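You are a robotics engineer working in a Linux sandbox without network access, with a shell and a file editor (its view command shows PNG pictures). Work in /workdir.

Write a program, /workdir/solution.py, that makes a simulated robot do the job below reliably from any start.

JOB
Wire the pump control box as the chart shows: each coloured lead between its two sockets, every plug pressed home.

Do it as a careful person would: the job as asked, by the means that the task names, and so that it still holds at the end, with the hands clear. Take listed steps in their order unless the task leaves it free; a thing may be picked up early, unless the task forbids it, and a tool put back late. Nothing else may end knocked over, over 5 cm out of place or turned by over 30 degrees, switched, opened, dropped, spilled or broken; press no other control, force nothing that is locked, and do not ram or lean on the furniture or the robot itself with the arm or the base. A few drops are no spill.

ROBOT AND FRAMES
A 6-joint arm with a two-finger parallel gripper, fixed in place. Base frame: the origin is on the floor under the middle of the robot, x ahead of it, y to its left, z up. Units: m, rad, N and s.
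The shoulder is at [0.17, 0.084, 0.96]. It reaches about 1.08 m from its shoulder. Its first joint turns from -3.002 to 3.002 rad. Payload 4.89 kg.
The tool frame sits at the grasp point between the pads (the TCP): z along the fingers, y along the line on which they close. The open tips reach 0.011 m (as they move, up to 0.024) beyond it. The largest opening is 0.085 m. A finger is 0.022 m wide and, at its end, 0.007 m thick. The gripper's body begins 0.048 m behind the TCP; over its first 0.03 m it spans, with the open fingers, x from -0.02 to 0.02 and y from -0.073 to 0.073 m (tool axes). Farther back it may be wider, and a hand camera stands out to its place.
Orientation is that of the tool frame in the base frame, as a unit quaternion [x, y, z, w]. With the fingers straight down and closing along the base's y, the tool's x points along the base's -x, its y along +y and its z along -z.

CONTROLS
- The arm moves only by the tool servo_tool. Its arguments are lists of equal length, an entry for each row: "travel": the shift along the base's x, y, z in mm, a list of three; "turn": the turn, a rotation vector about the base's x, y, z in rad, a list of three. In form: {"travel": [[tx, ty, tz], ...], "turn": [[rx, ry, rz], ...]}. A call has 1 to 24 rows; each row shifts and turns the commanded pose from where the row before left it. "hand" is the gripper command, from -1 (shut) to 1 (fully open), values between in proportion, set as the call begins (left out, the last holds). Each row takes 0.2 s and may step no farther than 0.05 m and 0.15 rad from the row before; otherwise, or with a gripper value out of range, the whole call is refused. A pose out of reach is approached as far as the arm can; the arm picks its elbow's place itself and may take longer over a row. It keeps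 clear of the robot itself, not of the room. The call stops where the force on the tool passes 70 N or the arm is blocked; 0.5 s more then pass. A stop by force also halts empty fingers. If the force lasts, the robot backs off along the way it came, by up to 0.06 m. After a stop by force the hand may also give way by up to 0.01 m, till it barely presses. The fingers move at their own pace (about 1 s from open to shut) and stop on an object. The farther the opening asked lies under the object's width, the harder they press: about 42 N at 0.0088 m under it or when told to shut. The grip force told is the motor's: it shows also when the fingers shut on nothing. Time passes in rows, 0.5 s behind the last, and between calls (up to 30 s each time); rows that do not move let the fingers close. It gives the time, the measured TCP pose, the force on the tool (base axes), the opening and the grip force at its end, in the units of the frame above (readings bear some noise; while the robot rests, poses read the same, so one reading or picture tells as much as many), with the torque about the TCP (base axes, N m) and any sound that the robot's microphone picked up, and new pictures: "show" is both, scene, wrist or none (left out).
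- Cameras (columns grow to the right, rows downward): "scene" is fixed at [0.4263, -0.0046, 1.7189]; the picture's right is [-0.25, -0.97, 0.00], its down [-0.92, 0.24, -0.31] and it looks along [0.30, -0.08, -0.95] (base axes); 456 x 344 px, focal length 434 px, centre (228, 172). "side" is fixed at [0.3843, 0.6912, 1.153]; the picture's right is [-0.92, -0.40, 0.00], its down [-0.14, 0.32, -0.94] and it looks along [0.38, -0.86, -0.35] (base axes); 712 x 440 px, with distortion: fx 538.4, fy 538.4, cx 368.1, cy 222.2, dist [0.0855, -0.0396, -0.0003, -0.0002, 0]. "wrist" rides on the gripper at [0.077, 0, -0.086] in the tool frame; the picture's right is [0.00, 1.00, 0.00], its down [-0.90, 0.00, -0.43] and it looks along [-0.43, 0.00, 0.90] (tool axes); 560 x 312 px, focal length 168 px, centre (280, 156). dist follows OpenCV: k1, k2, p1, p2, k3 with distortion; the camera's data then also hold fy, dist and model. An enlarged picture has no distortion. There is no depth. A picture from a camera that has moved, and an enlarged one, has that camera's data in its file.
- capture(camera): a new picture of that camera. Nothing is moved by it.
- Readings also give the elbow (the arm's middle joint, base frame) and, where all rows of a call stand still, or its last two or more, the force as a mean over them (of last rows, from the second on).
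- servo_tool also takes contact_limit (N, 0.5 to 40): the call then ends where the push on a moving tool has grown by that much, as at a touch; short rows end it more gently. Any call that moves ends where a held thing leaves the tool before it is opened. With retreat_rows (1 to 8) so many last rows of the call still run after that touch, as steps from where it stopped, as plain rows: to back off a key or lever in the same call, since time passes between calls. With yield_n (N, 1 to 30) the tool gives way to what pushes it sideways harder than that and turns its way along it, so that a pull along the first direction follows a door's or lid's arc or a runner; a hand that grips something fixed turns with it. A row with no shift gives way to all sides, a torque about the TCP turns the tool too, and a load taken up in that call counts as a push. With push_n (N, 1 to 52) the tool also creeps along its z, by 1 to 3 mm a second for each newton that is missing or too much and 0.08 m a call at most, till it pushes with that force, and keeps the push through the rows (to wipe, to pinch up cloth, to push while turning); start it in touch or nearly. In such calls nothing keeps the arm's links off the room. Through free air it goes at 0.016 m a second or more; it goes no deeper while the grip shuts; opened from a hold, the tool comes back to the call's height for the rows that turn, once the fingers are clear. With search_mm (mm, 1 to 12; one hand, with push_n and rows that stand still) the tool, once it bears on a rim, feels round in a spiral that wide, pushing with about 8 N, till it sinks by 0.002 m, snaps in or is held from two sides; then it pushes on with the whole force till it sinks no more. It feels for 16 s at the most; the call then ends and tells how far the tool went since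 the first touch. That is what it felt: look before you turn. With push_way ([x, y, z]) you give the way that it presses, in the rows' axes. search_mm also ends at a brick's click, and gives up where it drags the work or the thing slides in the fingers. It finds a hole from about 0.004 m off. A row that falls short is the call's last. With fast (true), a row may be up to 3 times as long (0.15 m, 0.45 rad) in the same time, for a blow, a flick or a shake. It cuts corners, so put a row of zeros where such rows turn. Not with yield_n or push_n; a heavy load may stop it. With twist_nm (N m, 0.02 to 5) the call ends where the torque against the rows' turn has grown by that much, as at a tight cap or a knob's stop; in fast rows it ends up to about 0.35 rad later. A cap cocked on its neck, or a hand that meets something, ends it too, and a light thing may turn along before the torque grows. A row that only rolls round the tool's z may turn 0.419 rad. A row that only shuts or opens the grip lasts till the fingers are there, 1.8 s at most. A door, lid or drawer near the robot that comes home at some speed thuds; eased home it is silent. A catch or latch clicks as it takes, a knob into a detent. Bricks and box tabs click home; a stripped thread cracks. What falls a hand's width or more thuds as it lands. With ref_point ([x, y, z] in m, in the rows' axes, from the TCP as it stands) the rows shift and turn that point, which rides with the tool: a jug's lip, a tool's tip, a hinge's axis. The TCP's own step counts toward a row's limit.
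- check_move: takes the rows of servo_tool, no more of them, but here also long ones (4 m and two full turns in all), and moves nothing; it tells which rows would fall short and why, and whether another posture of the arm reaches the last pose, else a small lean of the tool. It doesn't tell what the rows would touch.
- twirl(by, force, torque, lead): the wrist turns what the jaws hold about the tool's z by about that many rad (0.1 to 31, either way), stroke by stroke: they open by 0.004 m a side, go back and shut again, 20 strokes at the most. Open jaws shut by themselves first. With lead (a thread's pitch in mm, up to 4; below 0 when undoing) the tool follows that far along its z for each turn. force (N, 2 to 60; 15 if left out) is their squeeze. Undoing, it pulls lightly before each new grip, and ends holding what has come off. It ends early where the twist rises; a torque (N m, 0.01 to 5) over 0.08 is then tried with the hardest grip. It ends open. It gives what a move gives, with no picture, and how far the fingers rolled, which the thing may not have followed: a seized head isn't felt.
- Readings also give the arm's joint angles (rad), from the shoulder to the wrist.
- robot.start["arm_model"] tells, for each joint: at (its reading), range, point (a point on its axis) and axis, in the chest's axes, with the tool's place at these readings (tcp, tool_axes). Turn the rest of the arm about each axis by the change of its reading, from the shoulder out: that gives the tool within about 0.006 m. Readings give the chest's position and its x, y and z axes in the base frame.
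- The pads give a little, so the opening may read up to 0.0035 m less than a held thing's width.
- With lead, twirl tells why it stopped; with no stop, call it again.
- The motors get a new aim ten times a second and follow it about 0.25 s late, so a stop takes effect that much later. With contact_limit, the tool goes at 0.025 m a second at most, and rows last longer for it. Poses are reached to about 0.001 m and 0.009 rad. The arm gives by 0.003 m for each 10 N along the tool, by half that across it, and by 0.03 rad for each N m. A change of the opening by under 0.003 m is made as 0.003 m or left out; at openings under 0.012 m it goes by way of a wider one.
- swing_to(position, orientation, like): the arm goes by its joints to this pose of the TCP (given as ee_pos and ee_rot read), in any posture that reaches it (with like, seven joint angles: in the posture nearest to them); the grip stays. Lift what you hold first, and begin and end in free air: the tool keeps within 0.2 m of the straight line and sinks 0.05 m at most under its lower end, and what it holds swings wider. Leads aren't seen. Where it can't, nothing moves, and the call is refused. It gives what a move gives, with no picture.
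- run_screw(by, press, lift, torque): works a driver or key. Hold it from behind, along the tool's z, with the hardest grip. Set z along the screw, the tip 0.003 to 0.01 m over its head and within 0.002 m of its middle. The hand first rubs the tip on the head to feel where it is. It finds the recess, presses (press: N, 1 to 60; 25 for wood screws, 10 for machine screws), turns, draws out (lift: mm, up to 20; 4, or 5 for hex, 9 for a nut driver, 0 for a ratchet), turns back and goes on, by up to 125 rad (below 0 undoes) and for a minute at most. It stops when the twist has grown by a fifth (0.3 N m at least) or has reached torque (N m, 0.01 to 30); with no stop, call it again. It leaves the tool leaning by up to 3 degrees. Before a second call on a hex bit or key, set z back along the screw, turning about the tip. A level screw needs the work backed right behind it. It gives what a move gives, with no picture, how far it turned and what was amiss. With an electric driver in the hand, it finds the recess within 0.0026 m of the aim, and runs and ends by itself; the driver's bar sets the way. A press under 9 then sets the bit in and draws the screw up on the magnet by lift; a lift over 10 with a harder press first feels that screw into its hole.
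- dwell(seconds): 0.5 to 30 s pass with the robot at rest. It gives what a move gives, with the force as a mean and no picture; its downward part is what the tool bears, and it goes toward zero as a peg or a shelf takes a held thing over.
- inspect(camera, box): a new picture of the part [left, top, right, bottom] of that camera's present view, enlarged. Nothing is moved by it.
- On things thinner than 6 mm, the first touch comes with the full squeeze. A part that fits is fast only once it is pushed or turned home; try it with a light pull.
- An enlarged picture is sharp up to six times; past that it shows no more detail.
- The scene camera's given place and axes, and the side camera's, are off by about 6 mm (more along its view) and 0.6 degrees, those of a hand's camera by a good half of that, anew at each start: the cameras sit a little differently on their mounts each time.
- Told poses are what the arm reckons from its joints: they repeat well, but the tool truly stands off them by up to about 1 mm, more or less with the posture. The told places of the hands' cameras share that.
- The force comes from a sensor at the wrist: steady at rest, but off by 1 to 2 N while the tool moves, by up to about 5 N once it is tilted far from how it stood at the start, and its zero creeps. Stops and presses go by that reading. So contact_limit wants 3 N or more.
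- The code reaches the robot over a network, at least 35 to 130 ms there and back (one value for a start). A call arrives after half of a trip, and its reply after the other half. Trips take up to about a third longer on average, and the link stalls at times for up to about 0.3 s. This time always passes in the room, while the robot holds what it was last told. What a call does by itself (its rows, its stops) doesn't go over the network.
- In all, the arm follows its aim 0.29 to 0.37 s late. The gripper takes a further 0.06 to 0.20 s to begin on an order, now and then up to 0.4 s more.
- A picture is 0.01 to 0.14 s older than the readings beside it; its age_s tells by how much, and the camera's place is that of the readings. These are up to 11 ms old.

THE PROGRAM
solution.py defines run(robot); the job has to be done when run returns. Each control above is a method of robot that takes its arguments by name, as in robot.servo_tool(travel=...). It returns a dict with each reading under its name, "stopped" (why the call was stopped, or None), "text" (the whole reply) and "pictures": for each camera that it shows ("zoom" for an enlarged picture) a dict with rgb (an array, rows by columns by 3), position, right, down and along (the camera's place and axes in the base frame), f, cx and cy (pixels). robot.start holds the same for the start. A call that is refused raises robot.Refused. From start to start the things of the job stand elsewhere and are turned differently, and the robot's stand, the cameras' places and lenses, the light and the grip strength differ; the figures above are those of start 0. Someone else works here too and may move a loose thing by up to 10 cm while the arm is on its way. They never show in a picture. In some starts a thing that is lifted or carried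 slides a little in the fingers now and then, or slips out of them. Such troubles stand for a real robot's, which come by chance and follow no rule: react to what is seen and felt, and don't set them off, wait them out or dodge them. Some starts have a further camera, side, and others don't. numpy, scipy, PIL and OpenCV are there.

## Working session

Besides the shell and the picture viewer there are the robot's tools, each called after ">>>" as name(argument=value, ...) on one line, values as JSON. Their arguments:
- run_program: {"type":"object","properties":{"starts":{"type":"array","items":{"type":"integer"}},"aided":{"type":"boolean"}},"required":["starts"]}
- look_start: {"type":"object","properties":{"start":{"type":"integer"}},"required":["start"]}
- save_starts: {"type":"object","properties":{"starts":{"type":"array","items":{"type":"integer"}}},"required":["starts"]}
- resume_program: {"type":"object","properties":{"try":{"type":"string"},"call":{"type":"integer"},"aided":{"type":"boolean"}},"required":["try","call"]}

Start 0 reads:
clock: 0.0
ee_pos: [0.4356, -0.2706, 1.0666]
ee_rot: [0.0, 1.0, 0.001, 0.0]
wrist_force: [0.0, 0.0, 0.0]
wrist_torque: [0.0, 0.0, 0.0]
opening: 0.0851
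grip_force: 0.1
joint angles: [-0.918, -0.098, 0.0, 1.859, 1.759, 1.569, -0.918]
elbow: [0.04, 0.0371, 1.3829]
chest position: [-0.0002, -0.0, 0.96]
chest axes: [[1.0, 0.0, 0.0], [0.0, 1.0, 0.0], [0.0, 0.0, 1.0]]
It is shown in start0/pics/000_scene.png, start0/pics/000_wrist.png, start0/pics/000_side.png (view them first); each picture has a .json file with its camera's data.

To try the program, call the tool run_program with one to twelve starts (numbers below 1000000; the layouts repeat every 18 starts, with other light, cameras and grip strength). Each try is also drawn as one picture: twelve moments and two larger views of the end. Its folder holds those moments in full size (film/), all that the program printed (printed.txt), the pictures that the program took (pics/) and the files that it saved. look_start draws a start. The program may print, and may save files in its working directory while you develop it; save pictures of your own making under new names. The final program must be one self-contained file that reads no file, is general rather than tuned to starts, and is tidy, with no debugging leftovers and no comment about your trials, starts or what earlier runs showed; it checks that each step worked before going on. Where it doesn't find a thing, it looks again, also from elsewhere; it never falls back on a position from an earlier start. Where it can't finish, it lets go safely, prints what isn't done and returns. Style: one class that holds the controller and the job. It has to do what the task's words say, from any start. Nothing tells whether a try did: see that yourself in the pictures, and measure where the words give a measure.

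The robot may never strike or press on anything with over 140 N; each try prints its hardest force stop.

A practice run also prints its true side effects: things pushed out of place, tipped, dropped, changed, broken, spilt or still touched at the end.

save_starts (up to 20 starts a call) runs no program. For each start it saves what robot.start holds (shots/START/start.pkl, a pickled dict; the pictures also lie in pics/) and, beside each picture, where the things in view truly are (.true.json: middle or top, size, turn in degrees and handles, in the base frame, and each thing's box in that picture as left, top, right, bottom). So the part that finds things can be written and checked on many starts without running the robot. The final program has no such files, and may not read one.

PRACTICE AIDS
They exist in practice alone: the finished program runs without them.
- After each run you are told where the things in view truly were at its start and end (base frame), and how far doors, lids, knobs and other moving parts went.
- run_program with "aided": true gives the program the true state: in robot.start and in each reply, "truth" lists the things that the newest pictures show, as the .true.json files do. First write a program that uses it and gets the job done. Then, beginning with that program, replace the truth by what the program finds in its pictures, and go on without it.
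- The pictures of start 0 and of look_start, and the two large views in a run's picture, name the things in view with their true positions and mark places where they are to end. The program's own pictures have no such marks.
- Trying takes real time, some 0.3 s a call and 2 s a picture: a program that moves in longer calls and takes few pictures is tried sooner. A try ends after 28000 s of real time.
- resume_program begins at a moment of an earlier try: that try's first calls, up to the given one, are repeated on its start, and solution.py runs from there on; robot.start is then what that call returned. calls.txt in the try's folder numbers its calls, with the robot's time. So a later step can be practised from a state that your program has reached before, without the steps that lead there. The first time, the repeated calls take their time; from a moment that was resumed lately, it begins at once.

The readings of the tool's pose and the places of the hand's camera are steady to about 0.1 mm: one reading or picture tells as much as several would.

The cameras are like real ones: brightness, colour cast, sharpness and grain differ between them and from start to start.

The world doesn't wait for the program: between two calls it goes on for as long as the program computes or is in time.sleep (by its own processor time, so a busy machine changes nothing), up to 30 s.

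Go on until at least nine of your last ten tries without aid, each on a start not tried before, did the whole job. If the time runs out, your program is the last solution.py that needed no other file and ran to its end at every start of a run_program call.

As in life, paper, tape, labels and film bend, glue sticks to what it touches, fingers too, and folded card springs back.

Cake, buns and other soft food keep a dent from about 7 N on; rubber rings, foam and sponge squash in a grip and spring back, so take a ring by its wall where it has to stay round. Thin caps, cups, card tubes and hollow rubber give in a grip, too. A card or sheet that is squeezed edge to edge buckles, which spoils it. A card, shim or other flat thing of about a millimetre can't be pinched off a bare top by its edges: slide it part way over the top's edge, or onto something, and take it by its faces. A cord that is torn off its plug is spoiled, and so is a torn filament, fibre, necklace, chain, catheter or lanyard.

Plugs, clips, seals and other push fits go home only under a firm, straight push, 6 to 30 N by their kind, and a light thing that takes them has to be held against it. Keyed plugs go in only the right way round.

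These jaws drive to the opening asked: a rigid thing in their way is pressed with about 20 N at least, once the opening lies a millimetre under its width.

```bash
cd /workdir; ls -laR . | head -50; cat start0/pics/*.json; nproc; free -g; python3 -c "import cv2, scipy, numpy; print(cv2.__version__, scipy.__version__, numpy.__version__)"; pip list 2>/dev/null | head -80
```

```text
.:
total 16
drwxr-xr-x  4 agent agent 4096 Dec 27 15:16 .
drwxr-xr-x 22 root  root  4096 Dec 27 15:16 ..
drwxr-xr-x  2 agent agent 4096 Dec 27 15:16 pics
drwxr-xr-x  3 agent agent 4096 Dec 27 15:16 start0

./pics:
total 8
drwxr-xr-x 2 agent agent 4096 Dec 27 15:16 .
drwxr-xr-x 4 agent agent 4096 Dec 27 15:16 ..

./start0:
total 12
drwxr-xr-x 3 agent agent 4096 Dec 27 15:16 .
drwxr-xr-x 4 agent agent 4096 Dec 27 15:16 ..
drwxr-xr-x 2 agent agent 4096 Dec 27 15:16 pics

./start0/pics:
total 928
drwxr-xr-x 2 agent agent   4096 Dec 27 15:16 .
drwxr-xr-x 3 agent agent   4096 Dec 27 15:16 ..
-rw-r--r-- 1 agent agent    200 Jan  1  1970 000_scene.json
-rw-r--r-- 1 agent agent 246417 Jan  1  1970 000_scene.png
-rw-r--r-- 1 agent agent    278 Jan  1  1970 000_side.json
-rw-r--r-- 1 agent agent 403741 Jan  1  1970 000_side.png
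-rw-r--r-- 1 agent agent    196 Jan  1  1970 000_wrist.json
-rw-r--r-- 1 agent agent 271594 Jan  1  1970 000_wrist.png
{"position": [0.4263, -0.0046, 1.7189], "right": [-0.2501, -0.9682, 0.0], "down": [-0.9189, 0.2374, -0.3149], "along": [0.3049, -0.0788, -0.9491], "f": 434.4, "cx": 228.0, "cy": 172.0, "age_s": 0.025}{"position": [0.3843, 0.6912, 1.153], "right": [-0.9159, -0.4014, 0.0], "down": [-0.1423, 0.3246, -0.9351], "along": [0.3753, -0.8565, -0.3544], "f": 538.4, "cx": 368.1, "cy": 222.2, "fy": 538.4, "dist": [0.0855, -0.0396, -0.0003, -0.0002, 0], "model": "radial", "age_s": 0.035}{"position": [0.3587, -0.2712, 1.1522], "right": [0.0009, 1.0, 0.0011], "down": [0.9025, -0.0012, 0.4306], "along": [0.4306, 0.0007, -0.9025], "f": 168.5, "cx": 280.0, "cy": 156.0, "age_s": 0.022}2
               total        used        free      shared  buff/cache   available
Mem:               3           0           3           0           0           3
Swap:              0           0           0
4.12.0 1.16.1 2.3.5
```

View /workdir/start0/pics/000_scene.png

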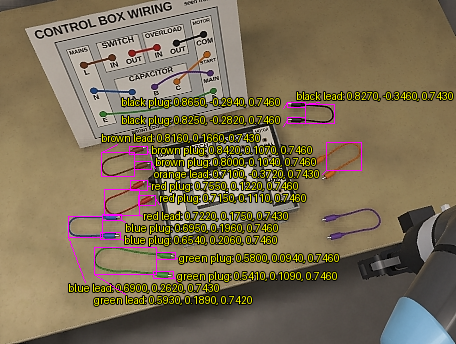

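View /workdir/start0/pics/000_wrist.png

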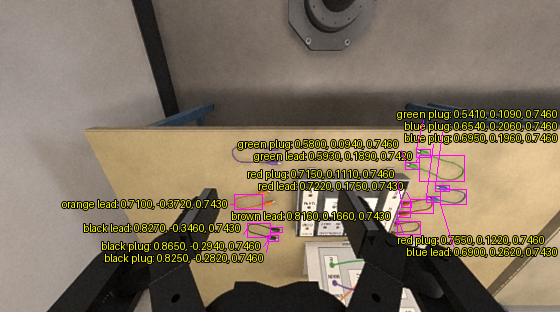

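View /workdir/start0/pics/000_side.png

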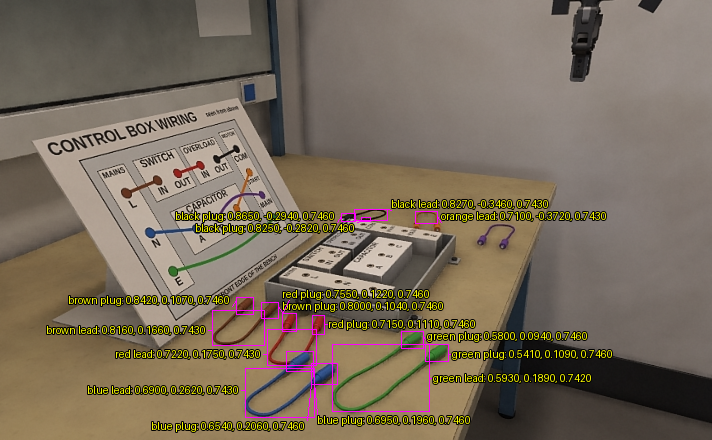

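>>> save_starts(starts=[0,1,2,3,4,5,6,7,8,9,10,11,12,13,14,15,16,17])

```text
shots/0: start.pkl, pics/000_scene.true.json, pics/000_wrist.true.json, pics/000_side.true.json
shots/1: start.pkl, pics/000_scene.true.json, pics/000_wrist.true.json, pics/000_side.true.json
shots/2: start.pkl, pics/000_scene.true.json, pics/000_wrist.true.json, pics/000_side.true.json
shots/3: start.pkl, pics/000_scene.true.json, pics/000_wrist.true.json, pics/000_side.true.json
shots/4: start.pkl, pics/000_scene.true.json, pics/000_wrist.true.json, pics/000_side.true.json
shots/5: start.pkl, pics/000_scene.true.json, pics/000_wrist.true.json, pics/000_side.true.json
shots/6: start.pkl, pics/000_scene.true.json, pics/000_wrist.true.json, pics/000_side.true.json
shots/7: start.pkl, pics/000_scene.true.json, pics/000_wrist.true.json, pics/000_side.true.json
shots/8: start.pkl, pics/000_scene.true.json, pics/000_wrist.true.json, pics/000_side.true.json
shots/9: start.pkl, pics/000_scene.true.json, pics/000_wrist.true.json, pics/000_side.true.json
shots/10: start.pkl, pics/000_scene.true.json, pics/000_wrist.true.json, pics/000_side.true.json
shots/11: start.pkl, pics/000_scene.true.json, pics/000_wrist.true.json, pics/000_side.true.json
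shots/12: start.pkl, pics/000_scene.true.json, pics/000_wrist.true.json, pics/000_side.true.json
shots/13: start.pkl, pics/000_scene.true.json, pics/000_wrist.true.json, pics/000_side.true.json
shots/14: start.pkl, pics/000_scene.true.json, pics/000_wrist.true.json, pics/000_side.true.json
shots/15: start.pkl, pics/000_scene.true.json, pics/000_wrist.true.json, pics/000_side.true.json
shots/16: start.pkl, pics/000_scene.true.json, pics/000_wrist.true.json, pics/000_side.true.json
shots/17: start.pkl, pics/000_scene.true.json, pics/000_wrist.true.json, pics/000_side.true.json
```

```bash
cd /workdir; ls shots/0 shots/0/pics shots/1/pics; cat shots/0/pics/000_scene.true.json; echo; python3 -c "
import pickle
d=pickle.load(open('shots/0/start.pkl','rb'))
for k,v in d.items():
    if k=='pictures':
        for c,p in v.items(): print(c,{a:(b.shape if a=='rgb' else b) for a,b in p.items()})
    else: print(k,v)
"
```

```text
shots/0:
pics
start.pkl

shots/0/pics:
000_scene.json
000_scene.png
000_scene.true.json
000_side.json
000_side.png
000_side.true.json
000_wrist.json
000_wrist.png
000_wrist.true.json

shots/1/pics:
000_scene.json
000_scene.png
000_scene.true.json
000_side.json
000_side.png
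000_side.true.json
000_wrist.json
000_wrist.png
000_wrist.true.json
{"time_s": 0.0, "things": [{"name": "brown lead", "centre": [0.816, 0.166, 0.743], "corners": [[0.798, 0.124, 0.746], [0.84, 0.127, 0.746], [0.831, 0.192, 0.742], [0.801, 0.193, 0.742]], "top_z": 0.746, "box": [101, 152, 134, 176]}, {"name": "brown plug", "centre": [0.842, 0.107, 0.746], "size": [0.013, 0.013, 0.042], "yaw": 4.0, "tilt": 90, "foot_top_z": [0.738, 0.754], "box": [129, 146, 147, 154]}, {"name": "brown plug", "centre": [0.8, 0.104, 0.746], "size": [0.013, 0.013, 0.042], "yaw": 4.0, "tilt": 90, "foot_top_z": [0.738, 0.754], "box": [134, 161, 151, 169]}, {"name": "red lead", "centre": [0.722, 0.175, 0.743], "corners": [[0.709, 0.13, 0.746], [0.75, 0.142, 0.746], [0.733, 0.204, 0.742], [0.703, 0.195, 0.742]], "top_z": 0.746, "box": [104, 189, 139, 215]}, {"name": "red plug", "centre": [0.755, 0.122, 0.746], "size": [0.013, 0.013, 0.042], "yaw": 16.0, "tilt": 90, "foot_top_z": [0.738, 0.754], "box": [130, 180, 147, 190]}, {"name": "red plug", "centre": [0.715, 0.111, 0.746], "size": [0.013, 0.013, 0.042], "yaw": 16.0, "tilt": 90, "foot_top_z": [0.738, 0.754], "box": [138, 195, 155, 205]}, {"name": "blue lead", "centre": [0.69, 0.262, 0.743], "corners": [[0.699, 0.216, 0.746], [0.712, 0.285, 0.742], [0.681, 0.291, 0.742], [0.659, 0.226, 0.746]], "top_z": 0.746, "box": [68, 216, 102, 237]}, {"name": "blue plug", "centre": [0.695, 0.196, 0.746], "size": [0.013, 0.013, 0.042], "yaw": -14.0, "tilt": 90, "foot_top_z": [0.738, 0.754], "box": [102, 214, 121, 220]}, {"name": "blue plug", "centre": [0.654, 0.206, 0.746], "size": [0.013, 0.013, 0.042], "yaw": -14.0, "tilt": 90, "foot_top_z": [0.738, 0.754], "box": [100, 232, 120, 239]}, {"name": "green lead", "centre": [0.593, 0.189, 0.742], "corners": [[0.587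, 0.113, 0.746], [0.627, 0.233, 0.742], [0.599, 0.248, 0.742], [0.548, 0.128, 0.746]], "top_z": 0.746, "box": [94, 247, 156, 274]}, {"name": "green plug", "centre": [0.58, 0.094, 0.746], "size": [0.013, 0.013, 0.042], "yaw": -20.0, "tilt": 90, "foot_top_z": [0.738, 0.754], "box": [156, 252, 175, 259]}, {"name": "green plug", "centre": [0.541, 0.109, 0.746], "size": [0.013, 0.013, 0.042], "yaw": -20.0, "tilt": 90, "foot_top_z": [0.738, 0.754], "box": [153, 271, 173, 278]}, {"name": "black lead", "centre": [0.827, -0.346, 0.743], "corners": [[0.835, -0.374, 0.742], [0.859, -0.314, 0.746], [0.818, -0.301, 0.746], [0.803, -0.365, 0.742]], "top_z": 0.746, "box": [305, 104, 334, 123]}, {"name": "black plug", "centre": [0.865, -0.294, 0.746], "size": [0.013, 0.013, 0.042], "yaw": -17.0, "tilt": 90, "foot_top_z": [0.738, 0.754], "box": [287, 102, 305, 107]}, {"name": "black plug", "centre": [0.825, -0.282, 0.746], "size": [0.013, 0.013, 0.042], "yaw": -17.0, "tilt": 90, "foot_top_z": [0.738, 0.754], "box": [287, 117, 305, 123]}, {"name": "orange lead", "centre": [0.71, -0.372, 0.743], "corners": [[0.704, -0.407, 0.742], [0.733, -0.398, 0.742], [0.716, -0.322, 0.746], [0.676, -0.336, 0.746]], "top_z": 0.746, "box": [326, 142, 361, 170]}]}
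stopped None
text clock: 0.0
ee_pos: [0.4356, -0.2706, 1.0666]
ee_rot: [0.0, 1.0, 0.001, 0.0]
wrist_force: [0.0, 0.0, 0.0]
wrist_torque: [0.0, 0.0, 0.0]
opening: 0.0851
grip_force: 0.1
joint angles: [-0.918, -0.098, 0.0, 1.859, 1.759, 1.569, -0.918]
elbow: [0.04, 0.0371, 1.3829]
chest position: [-0.0002, -0.0, 0.96]
chest axes: [[1.0, 0.0, 0.0], [0.0, 1.0, 0.0], [0.0, 0.0, 1.0]]
clock 0.0
ee_pos [0.4356, -0.2706, 1.0666]
ee_rot [0.0, 1.0, 0.001, 0.0]
wrist_force [0.0, 0.0, 0.0]
wrist_torque [0.0, 0.0, 0.0]
opening 0.0851
grip_force 0.1
joint angles [-0.918, -0.098, 0.0, 1.859, 1.759, 1.569, -0.918]
elbow [0.04, 0.0371, 1.3829]
chest position [-0.0002, -0.0, 0.96]
chest axes [[1.0, 0.0, 0.0], [0.0, 1.0, 0.0], [0.0, 0.0, 1.0]]
scene {'position': array([ 0.4263, -0.0046,  1.7189]), 'right': array([-0.2501, -0.9682,  0.    ]), 'down': array([-0.9189,  0.2374, -0.3149]), 'along': array([ 0.3049, -0.0788, -0.9491]), 'f': 434.4, 'cx': 228.0, 'cy': 172.0, 'age_s': 0.025, 'rgb': (344, 456, 3)}
wrist {'position': array([ 0.3587, -0.2712,  1.1522]), 'right': array([9.0e-04, 1.0e+00, 1.1e-03]), 'down': array([ 0.9025, -0.0012,  0.4306]), 'along': array([ 4.306e-01,  7.000e-04, -9.025e-01]), 'f': 168.5, 'cx': 280.0, 'cy': 156.0, 'age_s': 0.022, 'rgb': (312, 560, 3)}
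side {'position': array([0.3843, 0.6912, 1.153 ]), 'right': array([-0.9159, -0.4014,  0.    ]), 'down': array([-0.1423,  0.3246, -0.9351]), 'along': array([ 0.3753, -0.8565, -0.3544]), 'f': 538.4, 'cx': 368.1, 'cy': 222.2, 'fy': 538.4, 'dist': array([ 0.0855, -0.0396, -0.0003, -0.0002,  0.    ]), 'model': 'radial', 'age_s': 0.035, 'rgb': (440, 712, 3)}
arm_model {'at': [-0.91874, -0.09844, 0.0, 1.8593, 1.75964, 1.56957, -0.91804], 'range': [[-2.96706, 2.96706], [-1.65806, 1.95477], [0.0, 0.0], [0.03491, 2.86234], [-1.15192, 4.76475], [-2.96706, 2.96706], [-3.05433, 3.05433]], 'point': [[0.06, 0.0, 0.0], [0.1697, 0.0837, 0.0], [0.1697, 0.0837, 0.0], [0.0402, 0.0374, 0.4229], [0.2738, -0.2685, 0.3489], [0.3748, -0.1914, 0.3489], [0.4355, -0.2707, 0.2488]], 'axis': [[0.0, 0.0, 1.0], [0.7948, 0.6069, 0.0], [0.0, 0.0, 0.0], [0.7948, 0.6069, 0.0], [-0.7948, -0.6069, 0.0], [-0.6069, 0.7948, 0.0012], [0.0003, 0.0017, -1.0]], 'slides': [False, False, False, False, False, False, False], 'tcp': [0.4355, -0.2705, 0.1067], 'tool_axes': [[-1.0, 0.0007, -0.0003], [0.0007, 1.0, 0.0017], [0.0003, 0.0017, -1.0]]}
```

```bash
cd /workdir; mkdir -p dev; cat > dev/mont.py <<'E'
import cv2, numpy as np, sys
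def mont(files, cols, out, scale=1.0):
    ims=[cv2.imread(f) for f in files]
    ims=[cv2.resize(i,None,fx=scale,fy=scale,interpolation=cv2.INTER_CUBIC if scale>1 else cv2.INTER_AREA) for i in ims if i is not None]
    h=max(i.shape[0] for i in ims); w=max(i.shape[1] for i in ims)
    rows=(len(ims)+cols-1)//cols
    M=np.zeros((rows*h,cols*w,3),np.uint8)
    for k,i in enumerate(ims):
        M[k//cols*h:k//cols*h+i.shape[0],k%cols*w:k%cols*w+i.shape[1]]=i
        cv2.putText(M,files[k].split('/')[-1][:-4] if len(set(f.split('/')[-1] for f in files))>1 else files[k].split('/')[-3],(k%cols*w+3,k//cols*h+14),0,0.5,(0,255,255),1)
    cv2.imwrite(out,M)
if __name__=='__main__':
    mont(sys.argv[4:],int(sys.argv[2]),sys.argv[1],float(sys.argv[3]))
E
python3 dev/mont.py dev/m1.png 3 1.3 $(for i in 0 1 2 3 4 5 6 7 8; do echo shots/$i/pics/000_scene.png; done)
python3 dev/mont.py dev/m2.png 3 1.3 $(for i in 9 10 11 12 13 14 15 16 17; do echo shots/$i/pics/000_scene.png; done)
python3 -c "
import pickle
for i in range(18):
    d=pickle.load(open(f'shots/{i}/start.pkl','rb'))
    print(i,d['ee_pos'],d['ee_rot'],d['chest position'],d['joint angles'])
    for c,p in d['pictures'].items(): print('    ',c,p['rgb'].shape,p['position'],p['along'],p['f'],p.get('dist'))
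"
```

```text
0 [0.4356, -0.2706, 1.0666] [0.0, 1.0, 0.001, 0.0] [-0.0002, -0.0, 0.96] [-0.918, -0.098, 0.0, 1.859, 1.759, 1.569, -0.918]
     scene (344, 456, 3) [ 0.4263 -0.0046  1.7189] [ 0.3049 -0.0788 -0.9491] 434.4 None
     wrist (312, 560, 3) [ 0.3587 -0.2712  1.1522] [ 4.306e-01  7.000e-04 -9.025e-01] 168.5 None
     side (440, 712, 3) [0.3843 0.6912 1.153 ] [ 0.3753 -0.8565 -0.3544] 538.4 [ 0.0855 -0.0396 -0.0003 -0.0002  0.    ]
1 [0.3176, 0.3886, 1.0918] [0.0, 1.0, 0.0, 0.0] [0.0, 0.0001, 0.9601] [0.695, -0.099, 0.0, 1.796, 1.696, 1.571, 0.695]
     scene (344, 456, 3) [0.3872 0.1163 1.8055] [ 0.3553  0.0051 -0.9347] 472.6 None
     wrist (312, 560, 3) [0.2401 0.3889 1.1776] [ 4.306e-01 -2.000e-04 -9.026e-01] 168.5 None
     side (440, 712, 3) [0.4116 0.9084 1.267 ] [ 0.3598 -0.8146 -0.455 ] 566.4 [ 0.0855 -0.0396 -0.0003 -0.0002  0.    ]
2 [0.4235, 0.4551, 1.0121] [0.0, 1.0, 0.0, 0.0] [-0.0, 0.0, 0.9599] [0.665, 0.222, 0.0, 1.662, 1.883, 1.571, 0.665]
     scene (344, 456, 3) [0.5758 0.2001 1.7942] [ 0.1811 -0.0887 -0.9795] 410.4 None
     wrist (312, 560, 3) [0.3473 0.455  1.0975] [ 4.296e-01 -2.000e-04 -9.030e-01] 168.5 None
     side (440, 712, 3) [-0.007   0.6069  1.1492] [ 0.7924 -0.5133 -0.3297] 572.7 [ 0.0855 -0.0396 -0.0003 -0.0002  0.    ]
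3 [0.4368, -0.3249, 1.0002] [0.0, 1.0, 0.0, 0.0] [-0.0, -0.0001, 0.9601] [-0.984, 0.033, 0.0, 1.909, 1.943, 1.571, -0.984]
     scene (344, 456, 3) [0.3818 0.0127 1.711 ] [ 0.3446 -0.0385 -0.938 ] 460.0 None
     wrist (312, 560, 3) [ 0.3593 -0.3245  1.086 ] [ 0.4301 -0.0012 -0.9028] 168.5 None
     side (440, 712, 3) [-0.1184  0.7882  1.25  ] [ 0.6467 -0.6855 -0.3344] 591.3 [ 0.0855 -0.0396 -0.0003 -0.0002  0.    ]
4 [0.4577, 0.2187, 1.079] [-0.001, 1.0, 0.0, 0.001] [-0.0001, -0.0002, 0.9601] [0.202, -0.127, 0.0, 1.854, 1.728, 1.571, 0.202]
     scene (344, 456, 3) [ 0.4061 -0.1552  1.711 ] [ 0.293   0.1577 -0.943 ] 403.4 None
     wrist (312, 560, 3) [0.3803 0.219  1.1645] [ 0.4312  0.     -0.9022] 168.5 None
     side (440, 712, 3) [ 0.0585 -0.5844  1.1209] [ 0.6955  0.6482 -0.31  ] 554.5 [ 0.0855 -0.0396 -0.0003 -0.0002  0.    ]
5 [0.3972, -0.2317, 1.0504] [0.001, 1.0, 0.0, -0.001] [-0.0001, -0.0002, 0.96] [-0.935, -0.229, 0.0, 2.009, 1.78, 1.573, -0.934]
     scene (344, 456, 3) [0.5345 0.3811 1.7842] [ 0.2204 -0.2872 -0.9322] 377.1 None
     wrist (312, 560, 3) [ 0.3201 -0.2311  1.1361] [ 4.287e-01  4.000e-04 -9.034e-01] 168.5 None
     side (440, 712, 3) [0.4315 0.9531 1.1405] [ 0.3612 -0.8756 -0.3207] 570.5 [ 0.0855 -0.0396 -0.0003 -0.0002  0.    ]
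6 [0.4362, -0.1083, 1.009] [0.001, 1.0, 0.001, 0.0] [0.0001, -0.0001, 0.96] [-0.63, -0.25, 0.0, 2.133, 1.883, 1.571, -0.628]
     scene (344, 456, 3) [0.5125 0.0751 1.7308] [ 0.2224 -0.0223 -0.9747] 447.5 None
     wrist (312, 560, 3) [ 0.3599 -0.1078  1.0949] [ 4.300e-01 -2.000e-04 -9.029e-01] 168.5 None
     side (440, 712, 3) [ 0.1323 -0.5186  1.1089] [ 0.6953  0.6596 -0.2854] 577.1 [ 0.0855 -0.0396 -0.0003 -0.0002  0.    ]
7 [0.5487, 0.1951, 1.0622] [-0.001, 1.0, -0.001, 0.001] [-0.0003, 0.0, 0.9601] [0.124, 0.059, 0.0, 1.717, 1.778, 1.573, 0.122]
     scene (344, 456, 3) [0.5932 0.1136 1.7258] [ 0.2725 -0.0737 -0.9593] 401.8 None
     wrist (312, 560, 3) [0.4717 0.1947 1.1476] [ 0.4318 -0.002  -0.9019] 168.5 None
     side (440, 712, 3) [0.5155 0.8089 1.1656] [ 0.3849 -0.8355 -0.3921] 495.7 [ 0.0855 -0.0396 -0.0003 -0.0002  0.    ]
8 [0.4842, -0.3096, 1.0808] [0.0, 1.0, 0.0, 0.0] [-0.0001, -0.0001, 0.9601] [-0.888, 0.047, 0.0, 1.681, 1.73, 1.571, -0.888]
     scene (344, 456, 3) [0.4888 0.149  1.7716] [ 0.1805 -0.0606 -0.9817] 430.1 None
     wrist (312, 560, 3) [ 0.4063 -0.3097  1.1662] [ 0.4302 -0.0013 -0.9027] 168.5 None
     side (440, 712, 3) [ 0.1599 -0.6245  1.1599] [ 0.5475  0.7626 -0.3444] 570.0 [ 0.0855 -0.0396 -0.0003 -0.0002  0.    ]
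9 [0.5502, -0.1071, 1.0901] [-0.001, 1.0, 0.001, 0.0] [-0.0002, 0.0001, 0.9599] [-0.485, -0.01, 0.0, 1.717, 1.705, 1.569, -0.487]
     scene (344, 456, 3) [ 0.7992 -0.074   1.7341] [-0.1849  0.0935 -0.9783] 388.6 None
     wrist (312, 560, 3) [ 0.4739 -0.1067  1.176 ] [ 4.286e-01  4.000e-04 -9.035e-01] 168.5 None
     side (440, 712, 3) [-0.1897  0.6556  1.3915] [ 0.7102 -0.5371 -0.4551] 591.3 [ 0.0855 -0.0396 -0.0003 -0.0002  0.    ]
10 [0.53, 0.1811, 1.0061] [0.0, 1.0, 0.0, 0.0] [-0.0, -0.0, 0.96] [0.099, 0.044, 0.0, 1.883, 1.925, 1.571, 0.099]
     scene (344, 456, 3) [0.8542 0.0153 1.7549] [-0.1748  0.0302 -0.9841] 363.0 None
     wrist (312, 560, 3) [0.454  0.1815 1.0919] [ 4.289e-01  4.000e-04 -9.033e-01] 168.5 None
     side (440, 712, 3) [-0.0493  0.4419  1.08  ] [ 0.8312 -0.4627 -0.3082] 591.3 [ 0.0855 -0.0396 -0.0003 -0.0002  0.    ]
11 [0.5372, 0.1586, 1.0707] [0.001, 1.0, 0.002, 0.0] [-0.0001, 0.0, 0.9598] [0.051, -0.002, 0.0, 1.758, 1.756, 1.567, 0.051]
     scene (344, 456, 3) [0.7553 0.0113 1.7372] [-0.0845  0.1353 -0.9872] 318.4 None
     wrist (312, 560, 3) [0.4606 0.159  1.1565] [ 0.429   0.0043 -0.9033] 168.5 None
     side (440, 712, 3) [ 0.1557 -0.4912  1.1012] [ 0.6476  0.703  -0.2939] 539.9 [ 0.0855 -0.0396 -0.0003 -0.0002  0.    ]
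12 [0.4356, 0.4172, 1.0618] [0.0, 1.0, 0.0, 0.0] [-0.0001, 0.0, 0.9601] [0.597, 0.143, 0.0, 1.625, 1.768, 1.571, 0.597]
     scene (344, 456, 3) [0.6995 0.1105 1.8234] [-0.1059 -0.0185 -0.9942] 388.6 None
     wrist (312, 560, 3) [0.3589 0.4166 1.1475] [ 4.307e-01  6.000e-04 -9.025e-01] 168.5 None
     side (440, 712, 3) [-0.0267  0.5596  1.1795] [ 0.7259 -0.5662 -0.3905] 513.3 [ 0.0855 -0.0396 -0.0003 -0.0002  0.    ]
13 [0.5468, 0.1238, 1.0899] [-0.001, 1.0, 0.001, 0.0] [-0.0001, 0.0001, 0.9601] [-0.021, -0.01, 0.0, 1.717, 1.707, 1.569, -0.023]
     scene (344, 456, 3) [0.5112 0.1182 1.7244] [ 0.2629 -0.1533 -0.9526] 415.0 None
     wrist (312, 560, 3) [0.4706 0.1233 1.1754] [ 4.293e-01  6.000e-04 -9.032e-01] 168.5 None
     side (440, 712, 3) [0.3537 1.0541 1.2606] [ 0.3471 -0.8765 -0.3337] 591.3 [ 0.0855 -0.0396 -0.0003 -0.0002  0.    ]
14 [0.5519, 0.137, 1.0808] [0.0, 1.0, -0.001, 0.0] [0.0, -0.0001, 0.96] [0.007, 0.014, 0.0, 1.717, 1.73, 1.573, 0.007]
     scene (344, 456, 3) [ 0.5464 -0.1284  1.7379] [ 0.2385  0.1361 -0.9616] 377.1 None
     wrist (312, 560, 3) [0.4742 0.1366 1.1663] [ 0.4304 -0.0021 -0.9027] 168.5 None
     side (440, 712, 3) [-0.07    0.7099  1.3978] [ 0.6873 -0.5743 -0.4447] 591.3 [ 0.0855 -0.0396 -0.0003 -0.0002  0.    ]
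15 [0.5583, -0.0541, 1.0742] [0.0, 1.0, -0.001, 0.001] [0.0002, 0.0, 0.9601] [-0.379, -0.009, 0.0, 1.756, 1.751, 1.571, -0.379]
     scene (344, 456, 3) [0.6824 0.0377 1.7737] [-0.0355 -0.1081 -0.9935] 345.1 None
     wrist (312, 560, 3) [ 0.4809 -0.0548  1.1597] [ 0.4317 -0.0015 -0.9021] 168.5 None
     side (440, 712, 3) [ 0.0456 -0.6501  1.1193] [ 0.6911  0.6564 -0.3023] 565.9 [ 0.0855 -0.0396 -0.0003 -0.0002  0.    ]
16 [0.5072, 0.2374, 0.9947] [-0.001, 1.0, -0.001, -0.001] [-0.0001, 0.0, 0.96] [0.22, 0.059, 0.0, 1.897, 1.955, 1.573, 0.218]
     scene (344, 456, 3) [ 0.4689 -0.2161  1.7135] [ 0.25    0.1894 -0.9495] 336.2 None
     wrist (312, 560, 3) [0.4303 0.2382 1.0804] [ 4.297e-01 -9.000e-04 -9.030e-01] 168.5 None
     side (440, 712, 3) [0.0592 0.5781 1.1336] [ 0.6976 -0.646  -0.3099] 586.9 [ 0.0855 -0.0396 -0.0003 -0.0002  0.    ]
17 [0.4949, 0.2917, 1.0576] [0.0, 1.0, 0.001, 0.0] [0.0001, -0.0001, 0.9599] [0.332, 0.054, 0.0, 1.735, 1.791, 1.569, 0.332]
     scene (344, 456, 3) [0.484  0.3025 1.7538] [ 0.0874  0.2268 -0.97  ] 416.3 None
     wrist (312, 560, 3) [0.4184 0.2923 1.1432] [ 0.4305  0.0027 -0.9026] 168.5 None
     side (440, 712, 3) [-0.6356  0.2048  1.1239] [ 0.9414  0.2777 -0.1917] 591.3 [ 0.0855 -0.0396 -0.0003 -0.0002  0.    ]
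```

View /workdir/dev/m1.png

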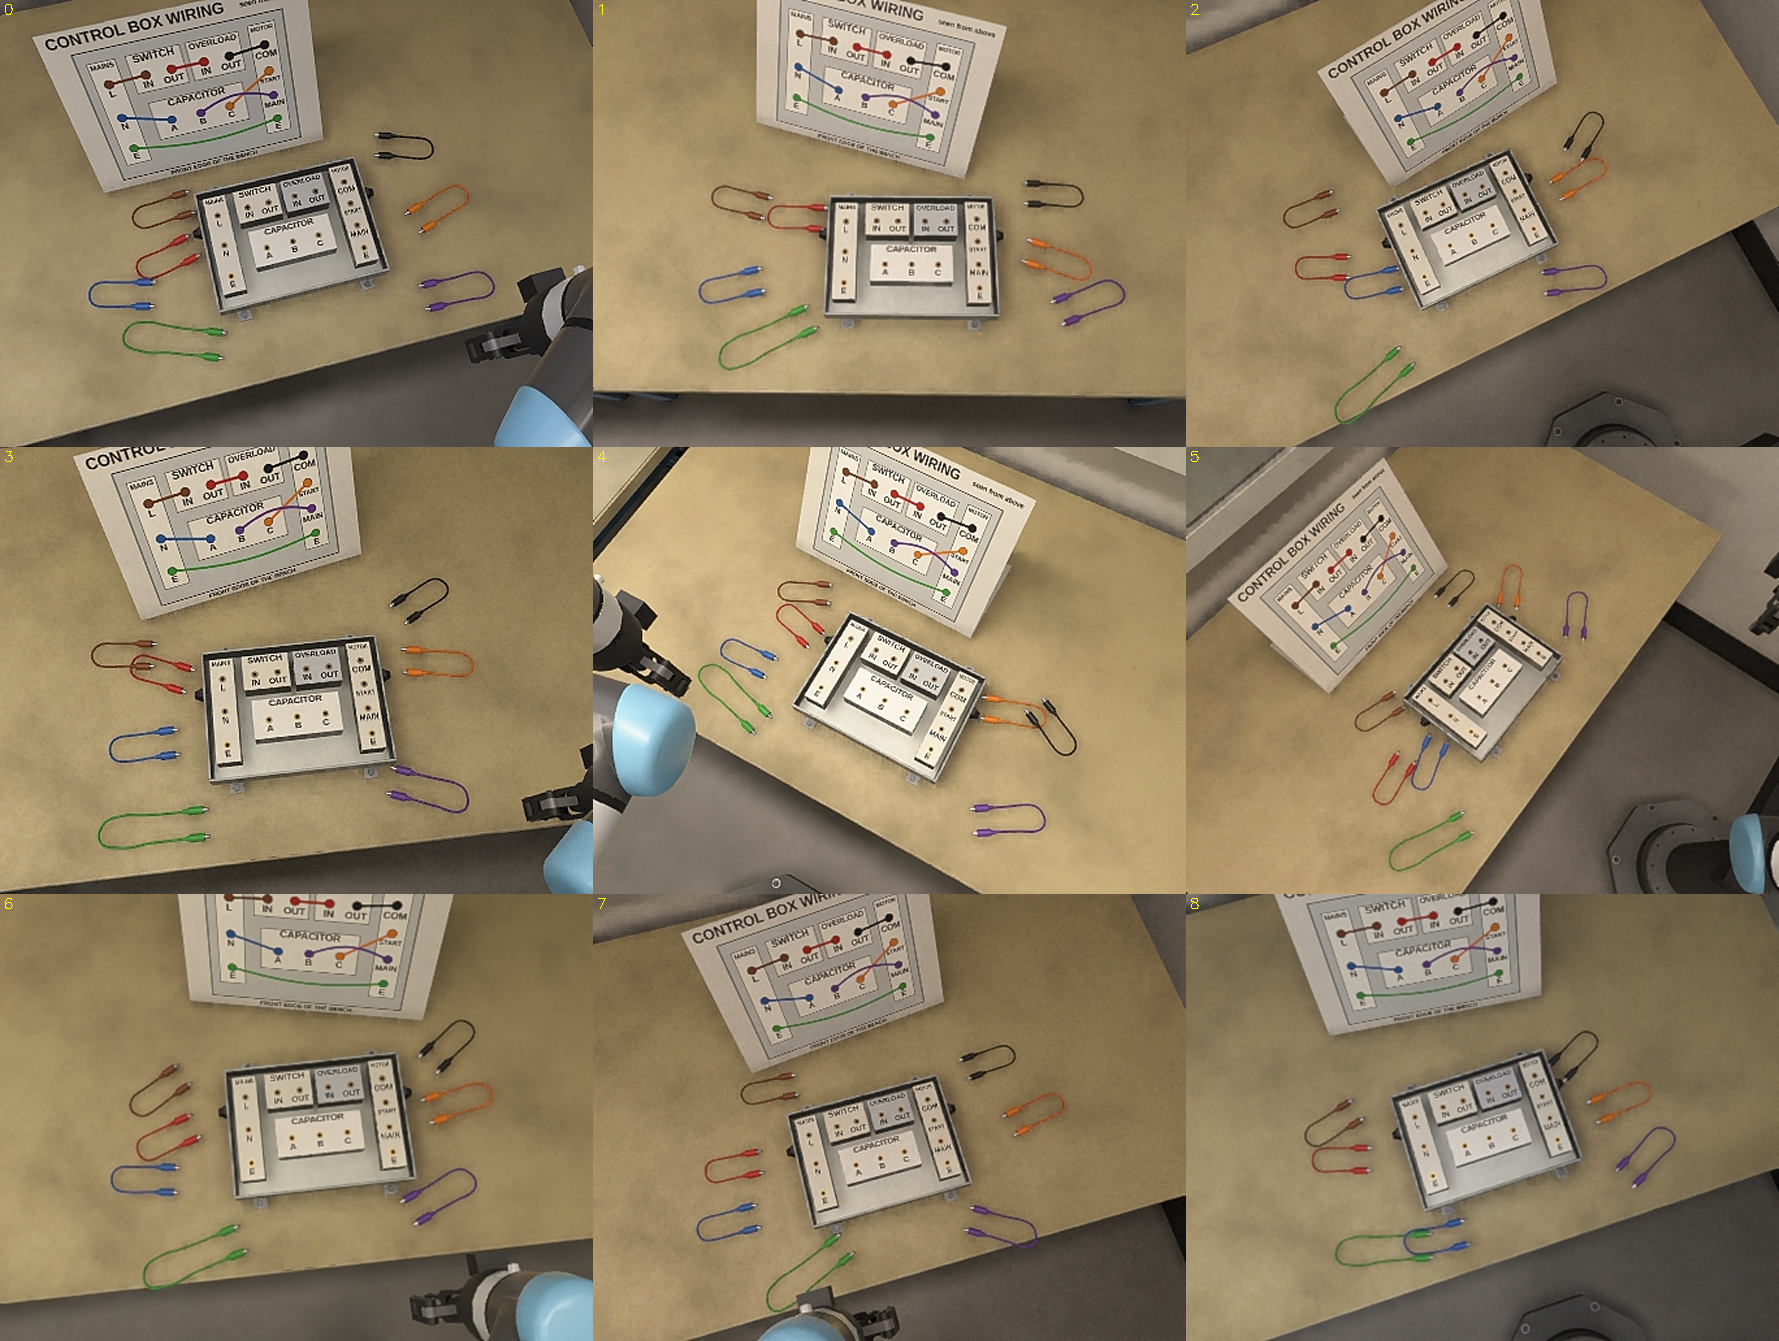

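View /workdir/dev/m2.png

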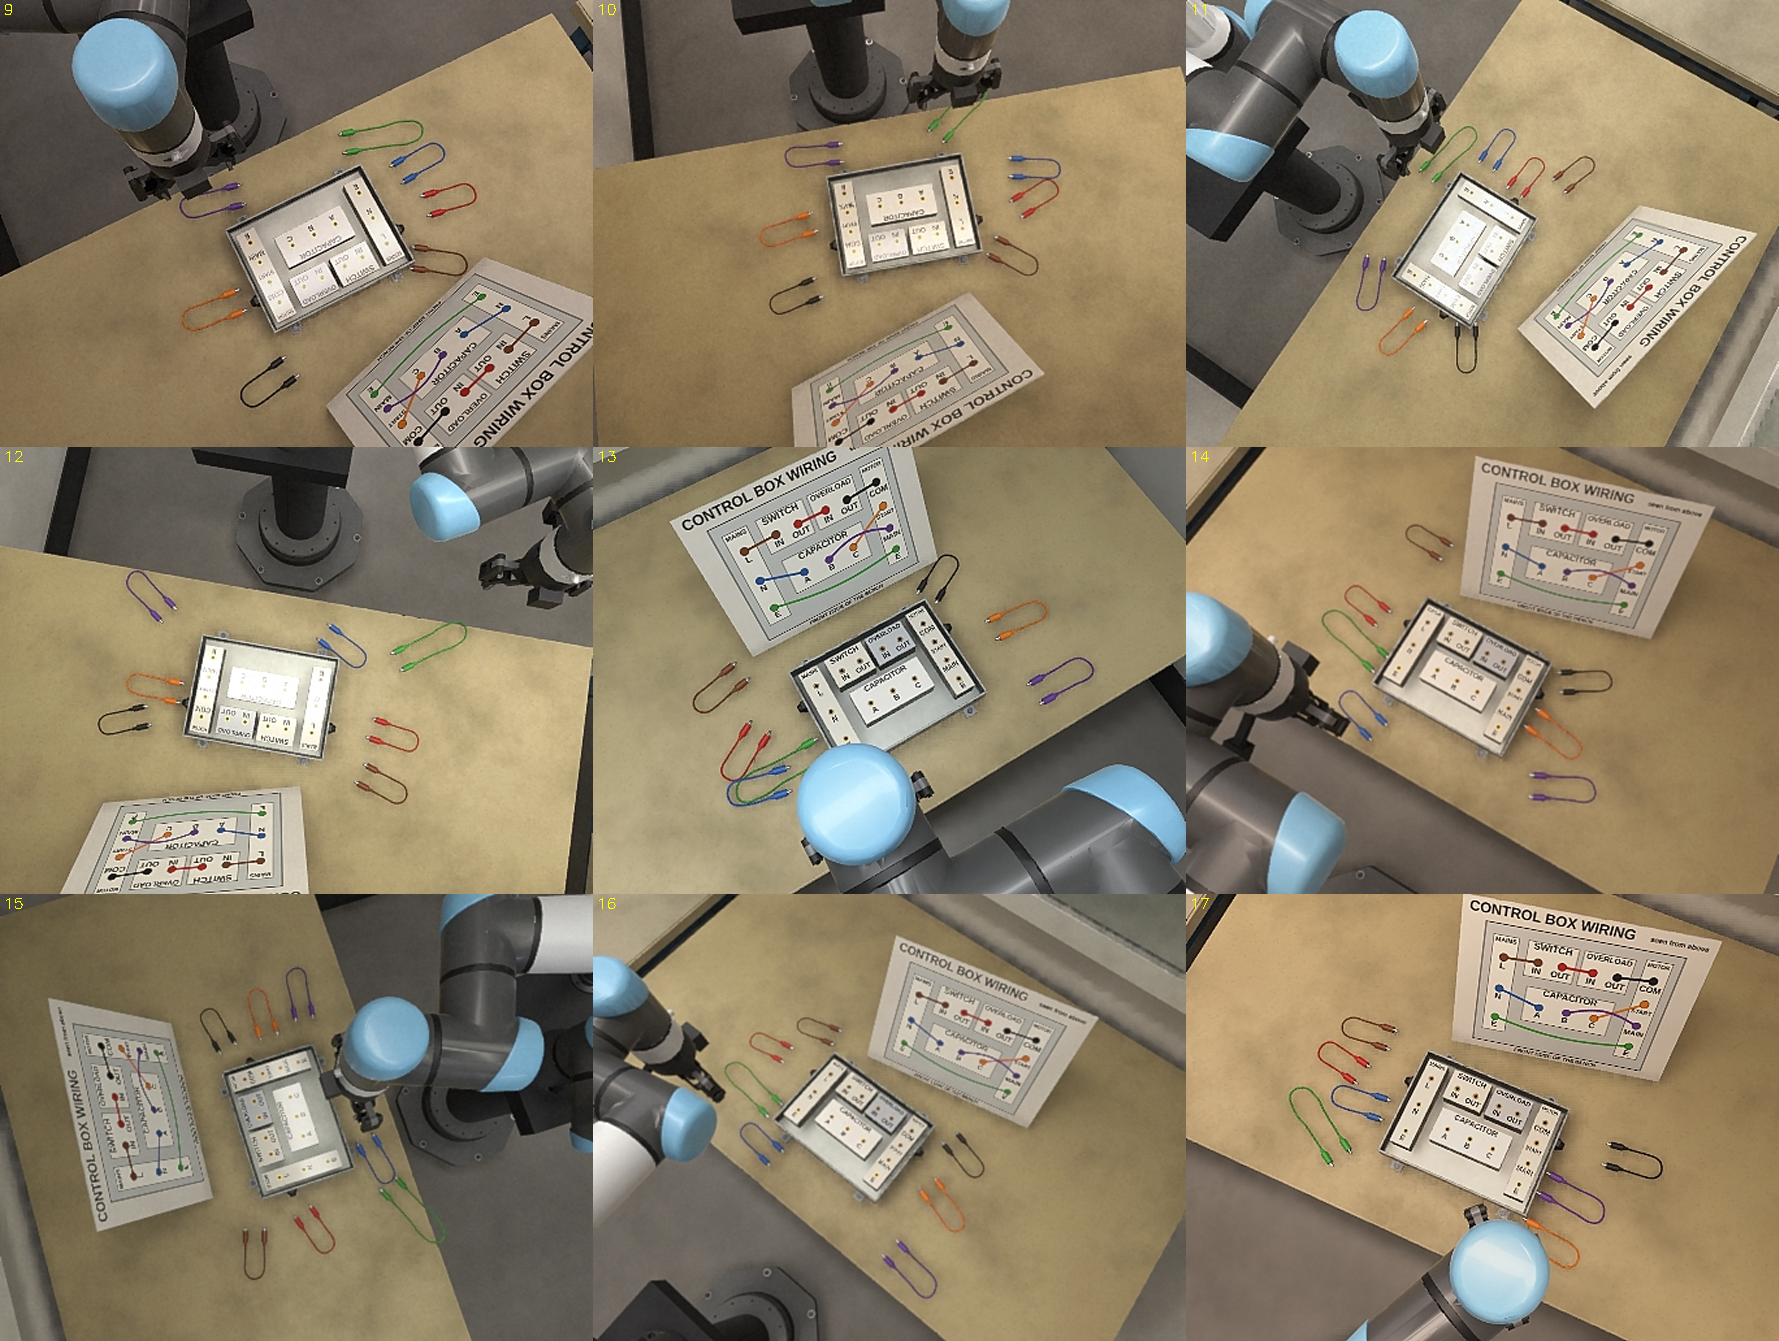

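```bash
cd /workdir; python3 -c "
import json,glob
names={}
for f in sorted(glob.glob('shots/*/pics/*.true.json')):
    d=json.load(open(f))
    for t in d['things']:
        names.setdefault(t['name'],[]).append((f,t))
    ks=[k for k in d if k not in('time_s','things')]
    if ks: print(f,ks)
for n,v in names.items(): print(n,len(v),v[0])
for i in range(18):
    d=json.load(open(f'shots/{i}/pics/000_scene.true.json'))
    print(i,len(d['things']),[t['centre'][2] for t in d['things'] if 'plug' in t['name']])
"
cat > solution.py <<'E'
import numpy as np
def run(robot):
    print(robot.start.get('truth'))
    r=robot.inspect(camera='scene',box=[140,110,310,250])
    print(r['text']); print(r.get('truth'))
    print({k:v for k,v in r['pictures']['zoom'].items() if k!='rgb'}, r['pictures']['zoom']['rgb'].shape)
    r=robot.inspect(camera='scene',box=[100,140,176,200])
    print({k:v for k,v in r['pictures']['zoom'].items() if k!='rgb'}, r['pictures']['zoom']['rgb'].shape)
    r=robot.inspect(camera='side',box=[260,200,470,330])
    r=robot.inspect(camera='side',box=[350,310,470,384])
    def go(p):
        cur=np.array(robot.dwell(seconds=0.5)['ee_pos'])
        d=np.array(p)-cur; n=int(np.ceil(np.linalg.norm(d)/0.045))
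        return robot.servo_tool(travel=[list(d/n*1000)]*n,turn=[[0,0,0]]*n,show='both')
    r=go([0.70,-0.06,0.90]); print(r['text']); print(r.get('truth'))
    r=robot.inspect(camera='wrist',box=[160,20,400,200])
    print({k:v for k,v in r['pictures']['zoom'].items() if k!='rgb'}, r['pictures']['zoom']['rgb'].shape)
    r=go([0.58,0.1,0.82]); print(r['text']); print(r.get('truth'))
    r=robot.inspect(camera='wrist',box=[200,60,360,200])
    print({k:v for k,v in r['pictures']['zoom'].items() if k!='rgb'}, r['pictures']['zoom']['rgb'].shape)
    r=robot.servo_tool(travel=[[0,0,0]]*5,turn=[[0,0,0]]*5,hand=-1,show='both');print(r['text'])
E
```

```text
brown lead 54 ('shots/0/pics/000_scene.true.json', {'name': 'brown lead', 'centre': [0.816, 0.166, 0.743], 'corners': [[0.798, 0.124, 0.746], [0.84, 0.127, 0.746], [0.831, 0.192, 0.742], [0.801, 0.193, 0.742]], 'top_z': 0.746, 'box': [101, 152, 134, 176]})
brown plug 108 ('shots/0/pics/000_scene.true.json', {'name': 'brown plug', 'centre': [0.842, 0.107, 0.746], 'size': [0.013, 0.013, 0.042], 'yaw': 4.0, 'tilt': 90, 'foot_top_z': [0.738, 0.754], 'box': [129, 146, 147, 154]})
red lead 54 ('shots/0/pics/000_scene.true.json', {'name': 'red lead', 'centre': [0.722, 0.175, 0.743], 'corners': [[0.709, 0.13, 0.746], [0.75, 0.142, 0.746], [0.733, 0.204, 0.742], [0.703, 0.195, 0.742]], 'top_z': 0.746, 'box': [104, 189, 139, 215]})
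red plug 108 ('shots/0/pics/000_scene.true.json', {'name': 'red plug', 'centre': [0.755, 0.122, 0.746], 'size': [0.013, 0.013, 0.042], 'yaw': 16.0, 'tilt': 90, 'foot_top_z': [0.738, 0.754], 'box': [130, 180, 147, 190]})
blue lead 54 ('shots/0/pics/000_scene.true.json', {'name': 'blue lead', 'centre': [0.69, 0.262, 0.743], 'corners': [[0.699, 0.216, 0.746], [0.712, 0.285, 0.742], [0.681, 0.291, 0.742], [0.659, 0.226, 0.746]], 'top_z': 0.746, 'box': [68, 216, 102, 237]})
blue plug 108 ('shots/0/pics/000_scene.true.json', {'name': 'blue plug', 'centre': [0.695, 0.196, 0.746], 'size': [0.013, 0.013, 0.042], 'yaw': -14.0, 'tilt': 90, 'foot_top_z': [0.738, 0.754], 'box': [102, 214, 121, 220]})
green lead 54 ('shots/0/pics/000_scene.true.json', {'name': 'green lead', 'centre': [0.593, 0.189, 0.742], 'corners': [[0.587, 0.113, 0.746], [0.627, 0.233, 0.742], [0.599, 0.248, 0.742], [0.548, 0.128, 0.746]], 'top_z': 0.746, 'box': [94, 247, 156, 274]})
green plug 108 ('shots/0/pics/000_scene.true.json', {'name': 'green plug', 'centre': [0.58, 0.094, 0.746], 'size': [0.013, 0.013, 0.042], 'yaw': -20.0, 'tilt': 90, 'foot_top_z': [0.738, 0.754], 'box': [156, 252, 175, 259]})
black lead 54 ('shots/0/pics/000_scene.true.json', {'name': 'black lead', 'centre': [0.827, -0.346, 0.743], 'corners': [[0.835, -0.374, 0.742], [0.859, -0.314, 0.746], [0.818, -0.301, 0.746], [0.803, -0.365, 0.742]], 'top_z': 0.746, 'box': [305, 104, 334, 123]})
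black plug 108 ('shots/0/pics/000_scene.true.json', {'name': 'black plug', 'centre': [0.865, -0.294, 0.746], 'size': [0.013, 0.013, 0.042], 'yaw': -17.0, 'tilt': 90, 'foot_top_z': [0.738, 0.754], 'box': [287, 102, 305, 107]})
orange lead 54 ('shots/0/pics/000_scene.true.json', {'name': 'orange lead', 'centre': [0.71, -0.372, 0.743], 'corners': [[0.704, -0.407, 0.742], [0.733, -0.398, 0.742], [0.716, -0.322, 0.746], [0.676, -0.336, 0.746]], 'top_z': 0.746, 'box': [326, 142, 361, 170]})
0 16 [0.746, 0.746, 0.746, 0.746, 0.746, 0.746, 0.746, 0.746, 0.746, 0.746]
1 16 [0.746, 0.746, 0.746, 0.746, 0.746, 0.746, 0.746, 0.746, 0.746, 0.746]
2 16 [0.746, 0.746, 0.746, 0.746, 0.746, 0.746, 0.746, 0.746, 0.746, 0.746]
3 16 [0.746, 0.746, 0.746, 0.746, 0.746, 0.746, 0.746, 0.746, 0.746, 0.746]
4 16 [0.746, 0.746, 0.746, 0.746, 0.746, 0.746, 0.746, 0.746, 0.746, 0.746]
5 16 [0.746, 0.746, 0.746, 0.746, 0.746, 0.746, 0.746, 0.746, 0.746, 0.746]
6 16 [0.746, 0.746, 0.746, 0.746, 0.746, 0.746, 0.746, 0.746, 0.746, 0.746]
7 16 [0.746, 0.746, 0.746, 0.746, 0.746, 0.746, 0.746, 0.746, 0.746, 0.746]
8 16 [0.746, 0.746, 0.746, 0.746, 0.746, 0.746, 0.746, 0.746, 0.746, 0.746]
9 16 [0.746, 0.746, 0.746, 0.746, 0.746, 0.746, 0.746, 0.746, 0.746, 0.746]
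10 16 [0.746, 0.746, 0.746, 0.746, 0.746, 0.746, 0.746, 0.746, 0.746, 0.746]
11 16 [0.746, 0.746, 0.746, 0.746, 0.746, 0.746, 0.746, 0.746, 0.746, 0.746]
12 16 [0.746, 0.746, 0.746, 0.746, 0.746, 0.746, 0.746, 0.746, 0.746, 0.746]
13 16 [0.746, 0.746, 0.746, 0.746, 0.747, 0.746, 0.746, 0.746, 0.746, 0.746]
14 16 [0.746, 0.746, 0.746, 0.746, 0.746, 0.746, 0.746, 0.746, 0.746, 0.746]
15 16 [0.746, 0.746, 0.746, 0.746, 0.746, 0.746, 0.746, 0.746, 0.746, 0.746]
16 16 [0.746, 0.746, 0.746, 0.746, 0.746, 0.746, 0.746, 0.746, 0.746, 0.746]
17 16 [0.746, 0.746, 0.746, 0.746, 0.746, 0.746, 0.746, 0.746, 0.746, 0.746]
```

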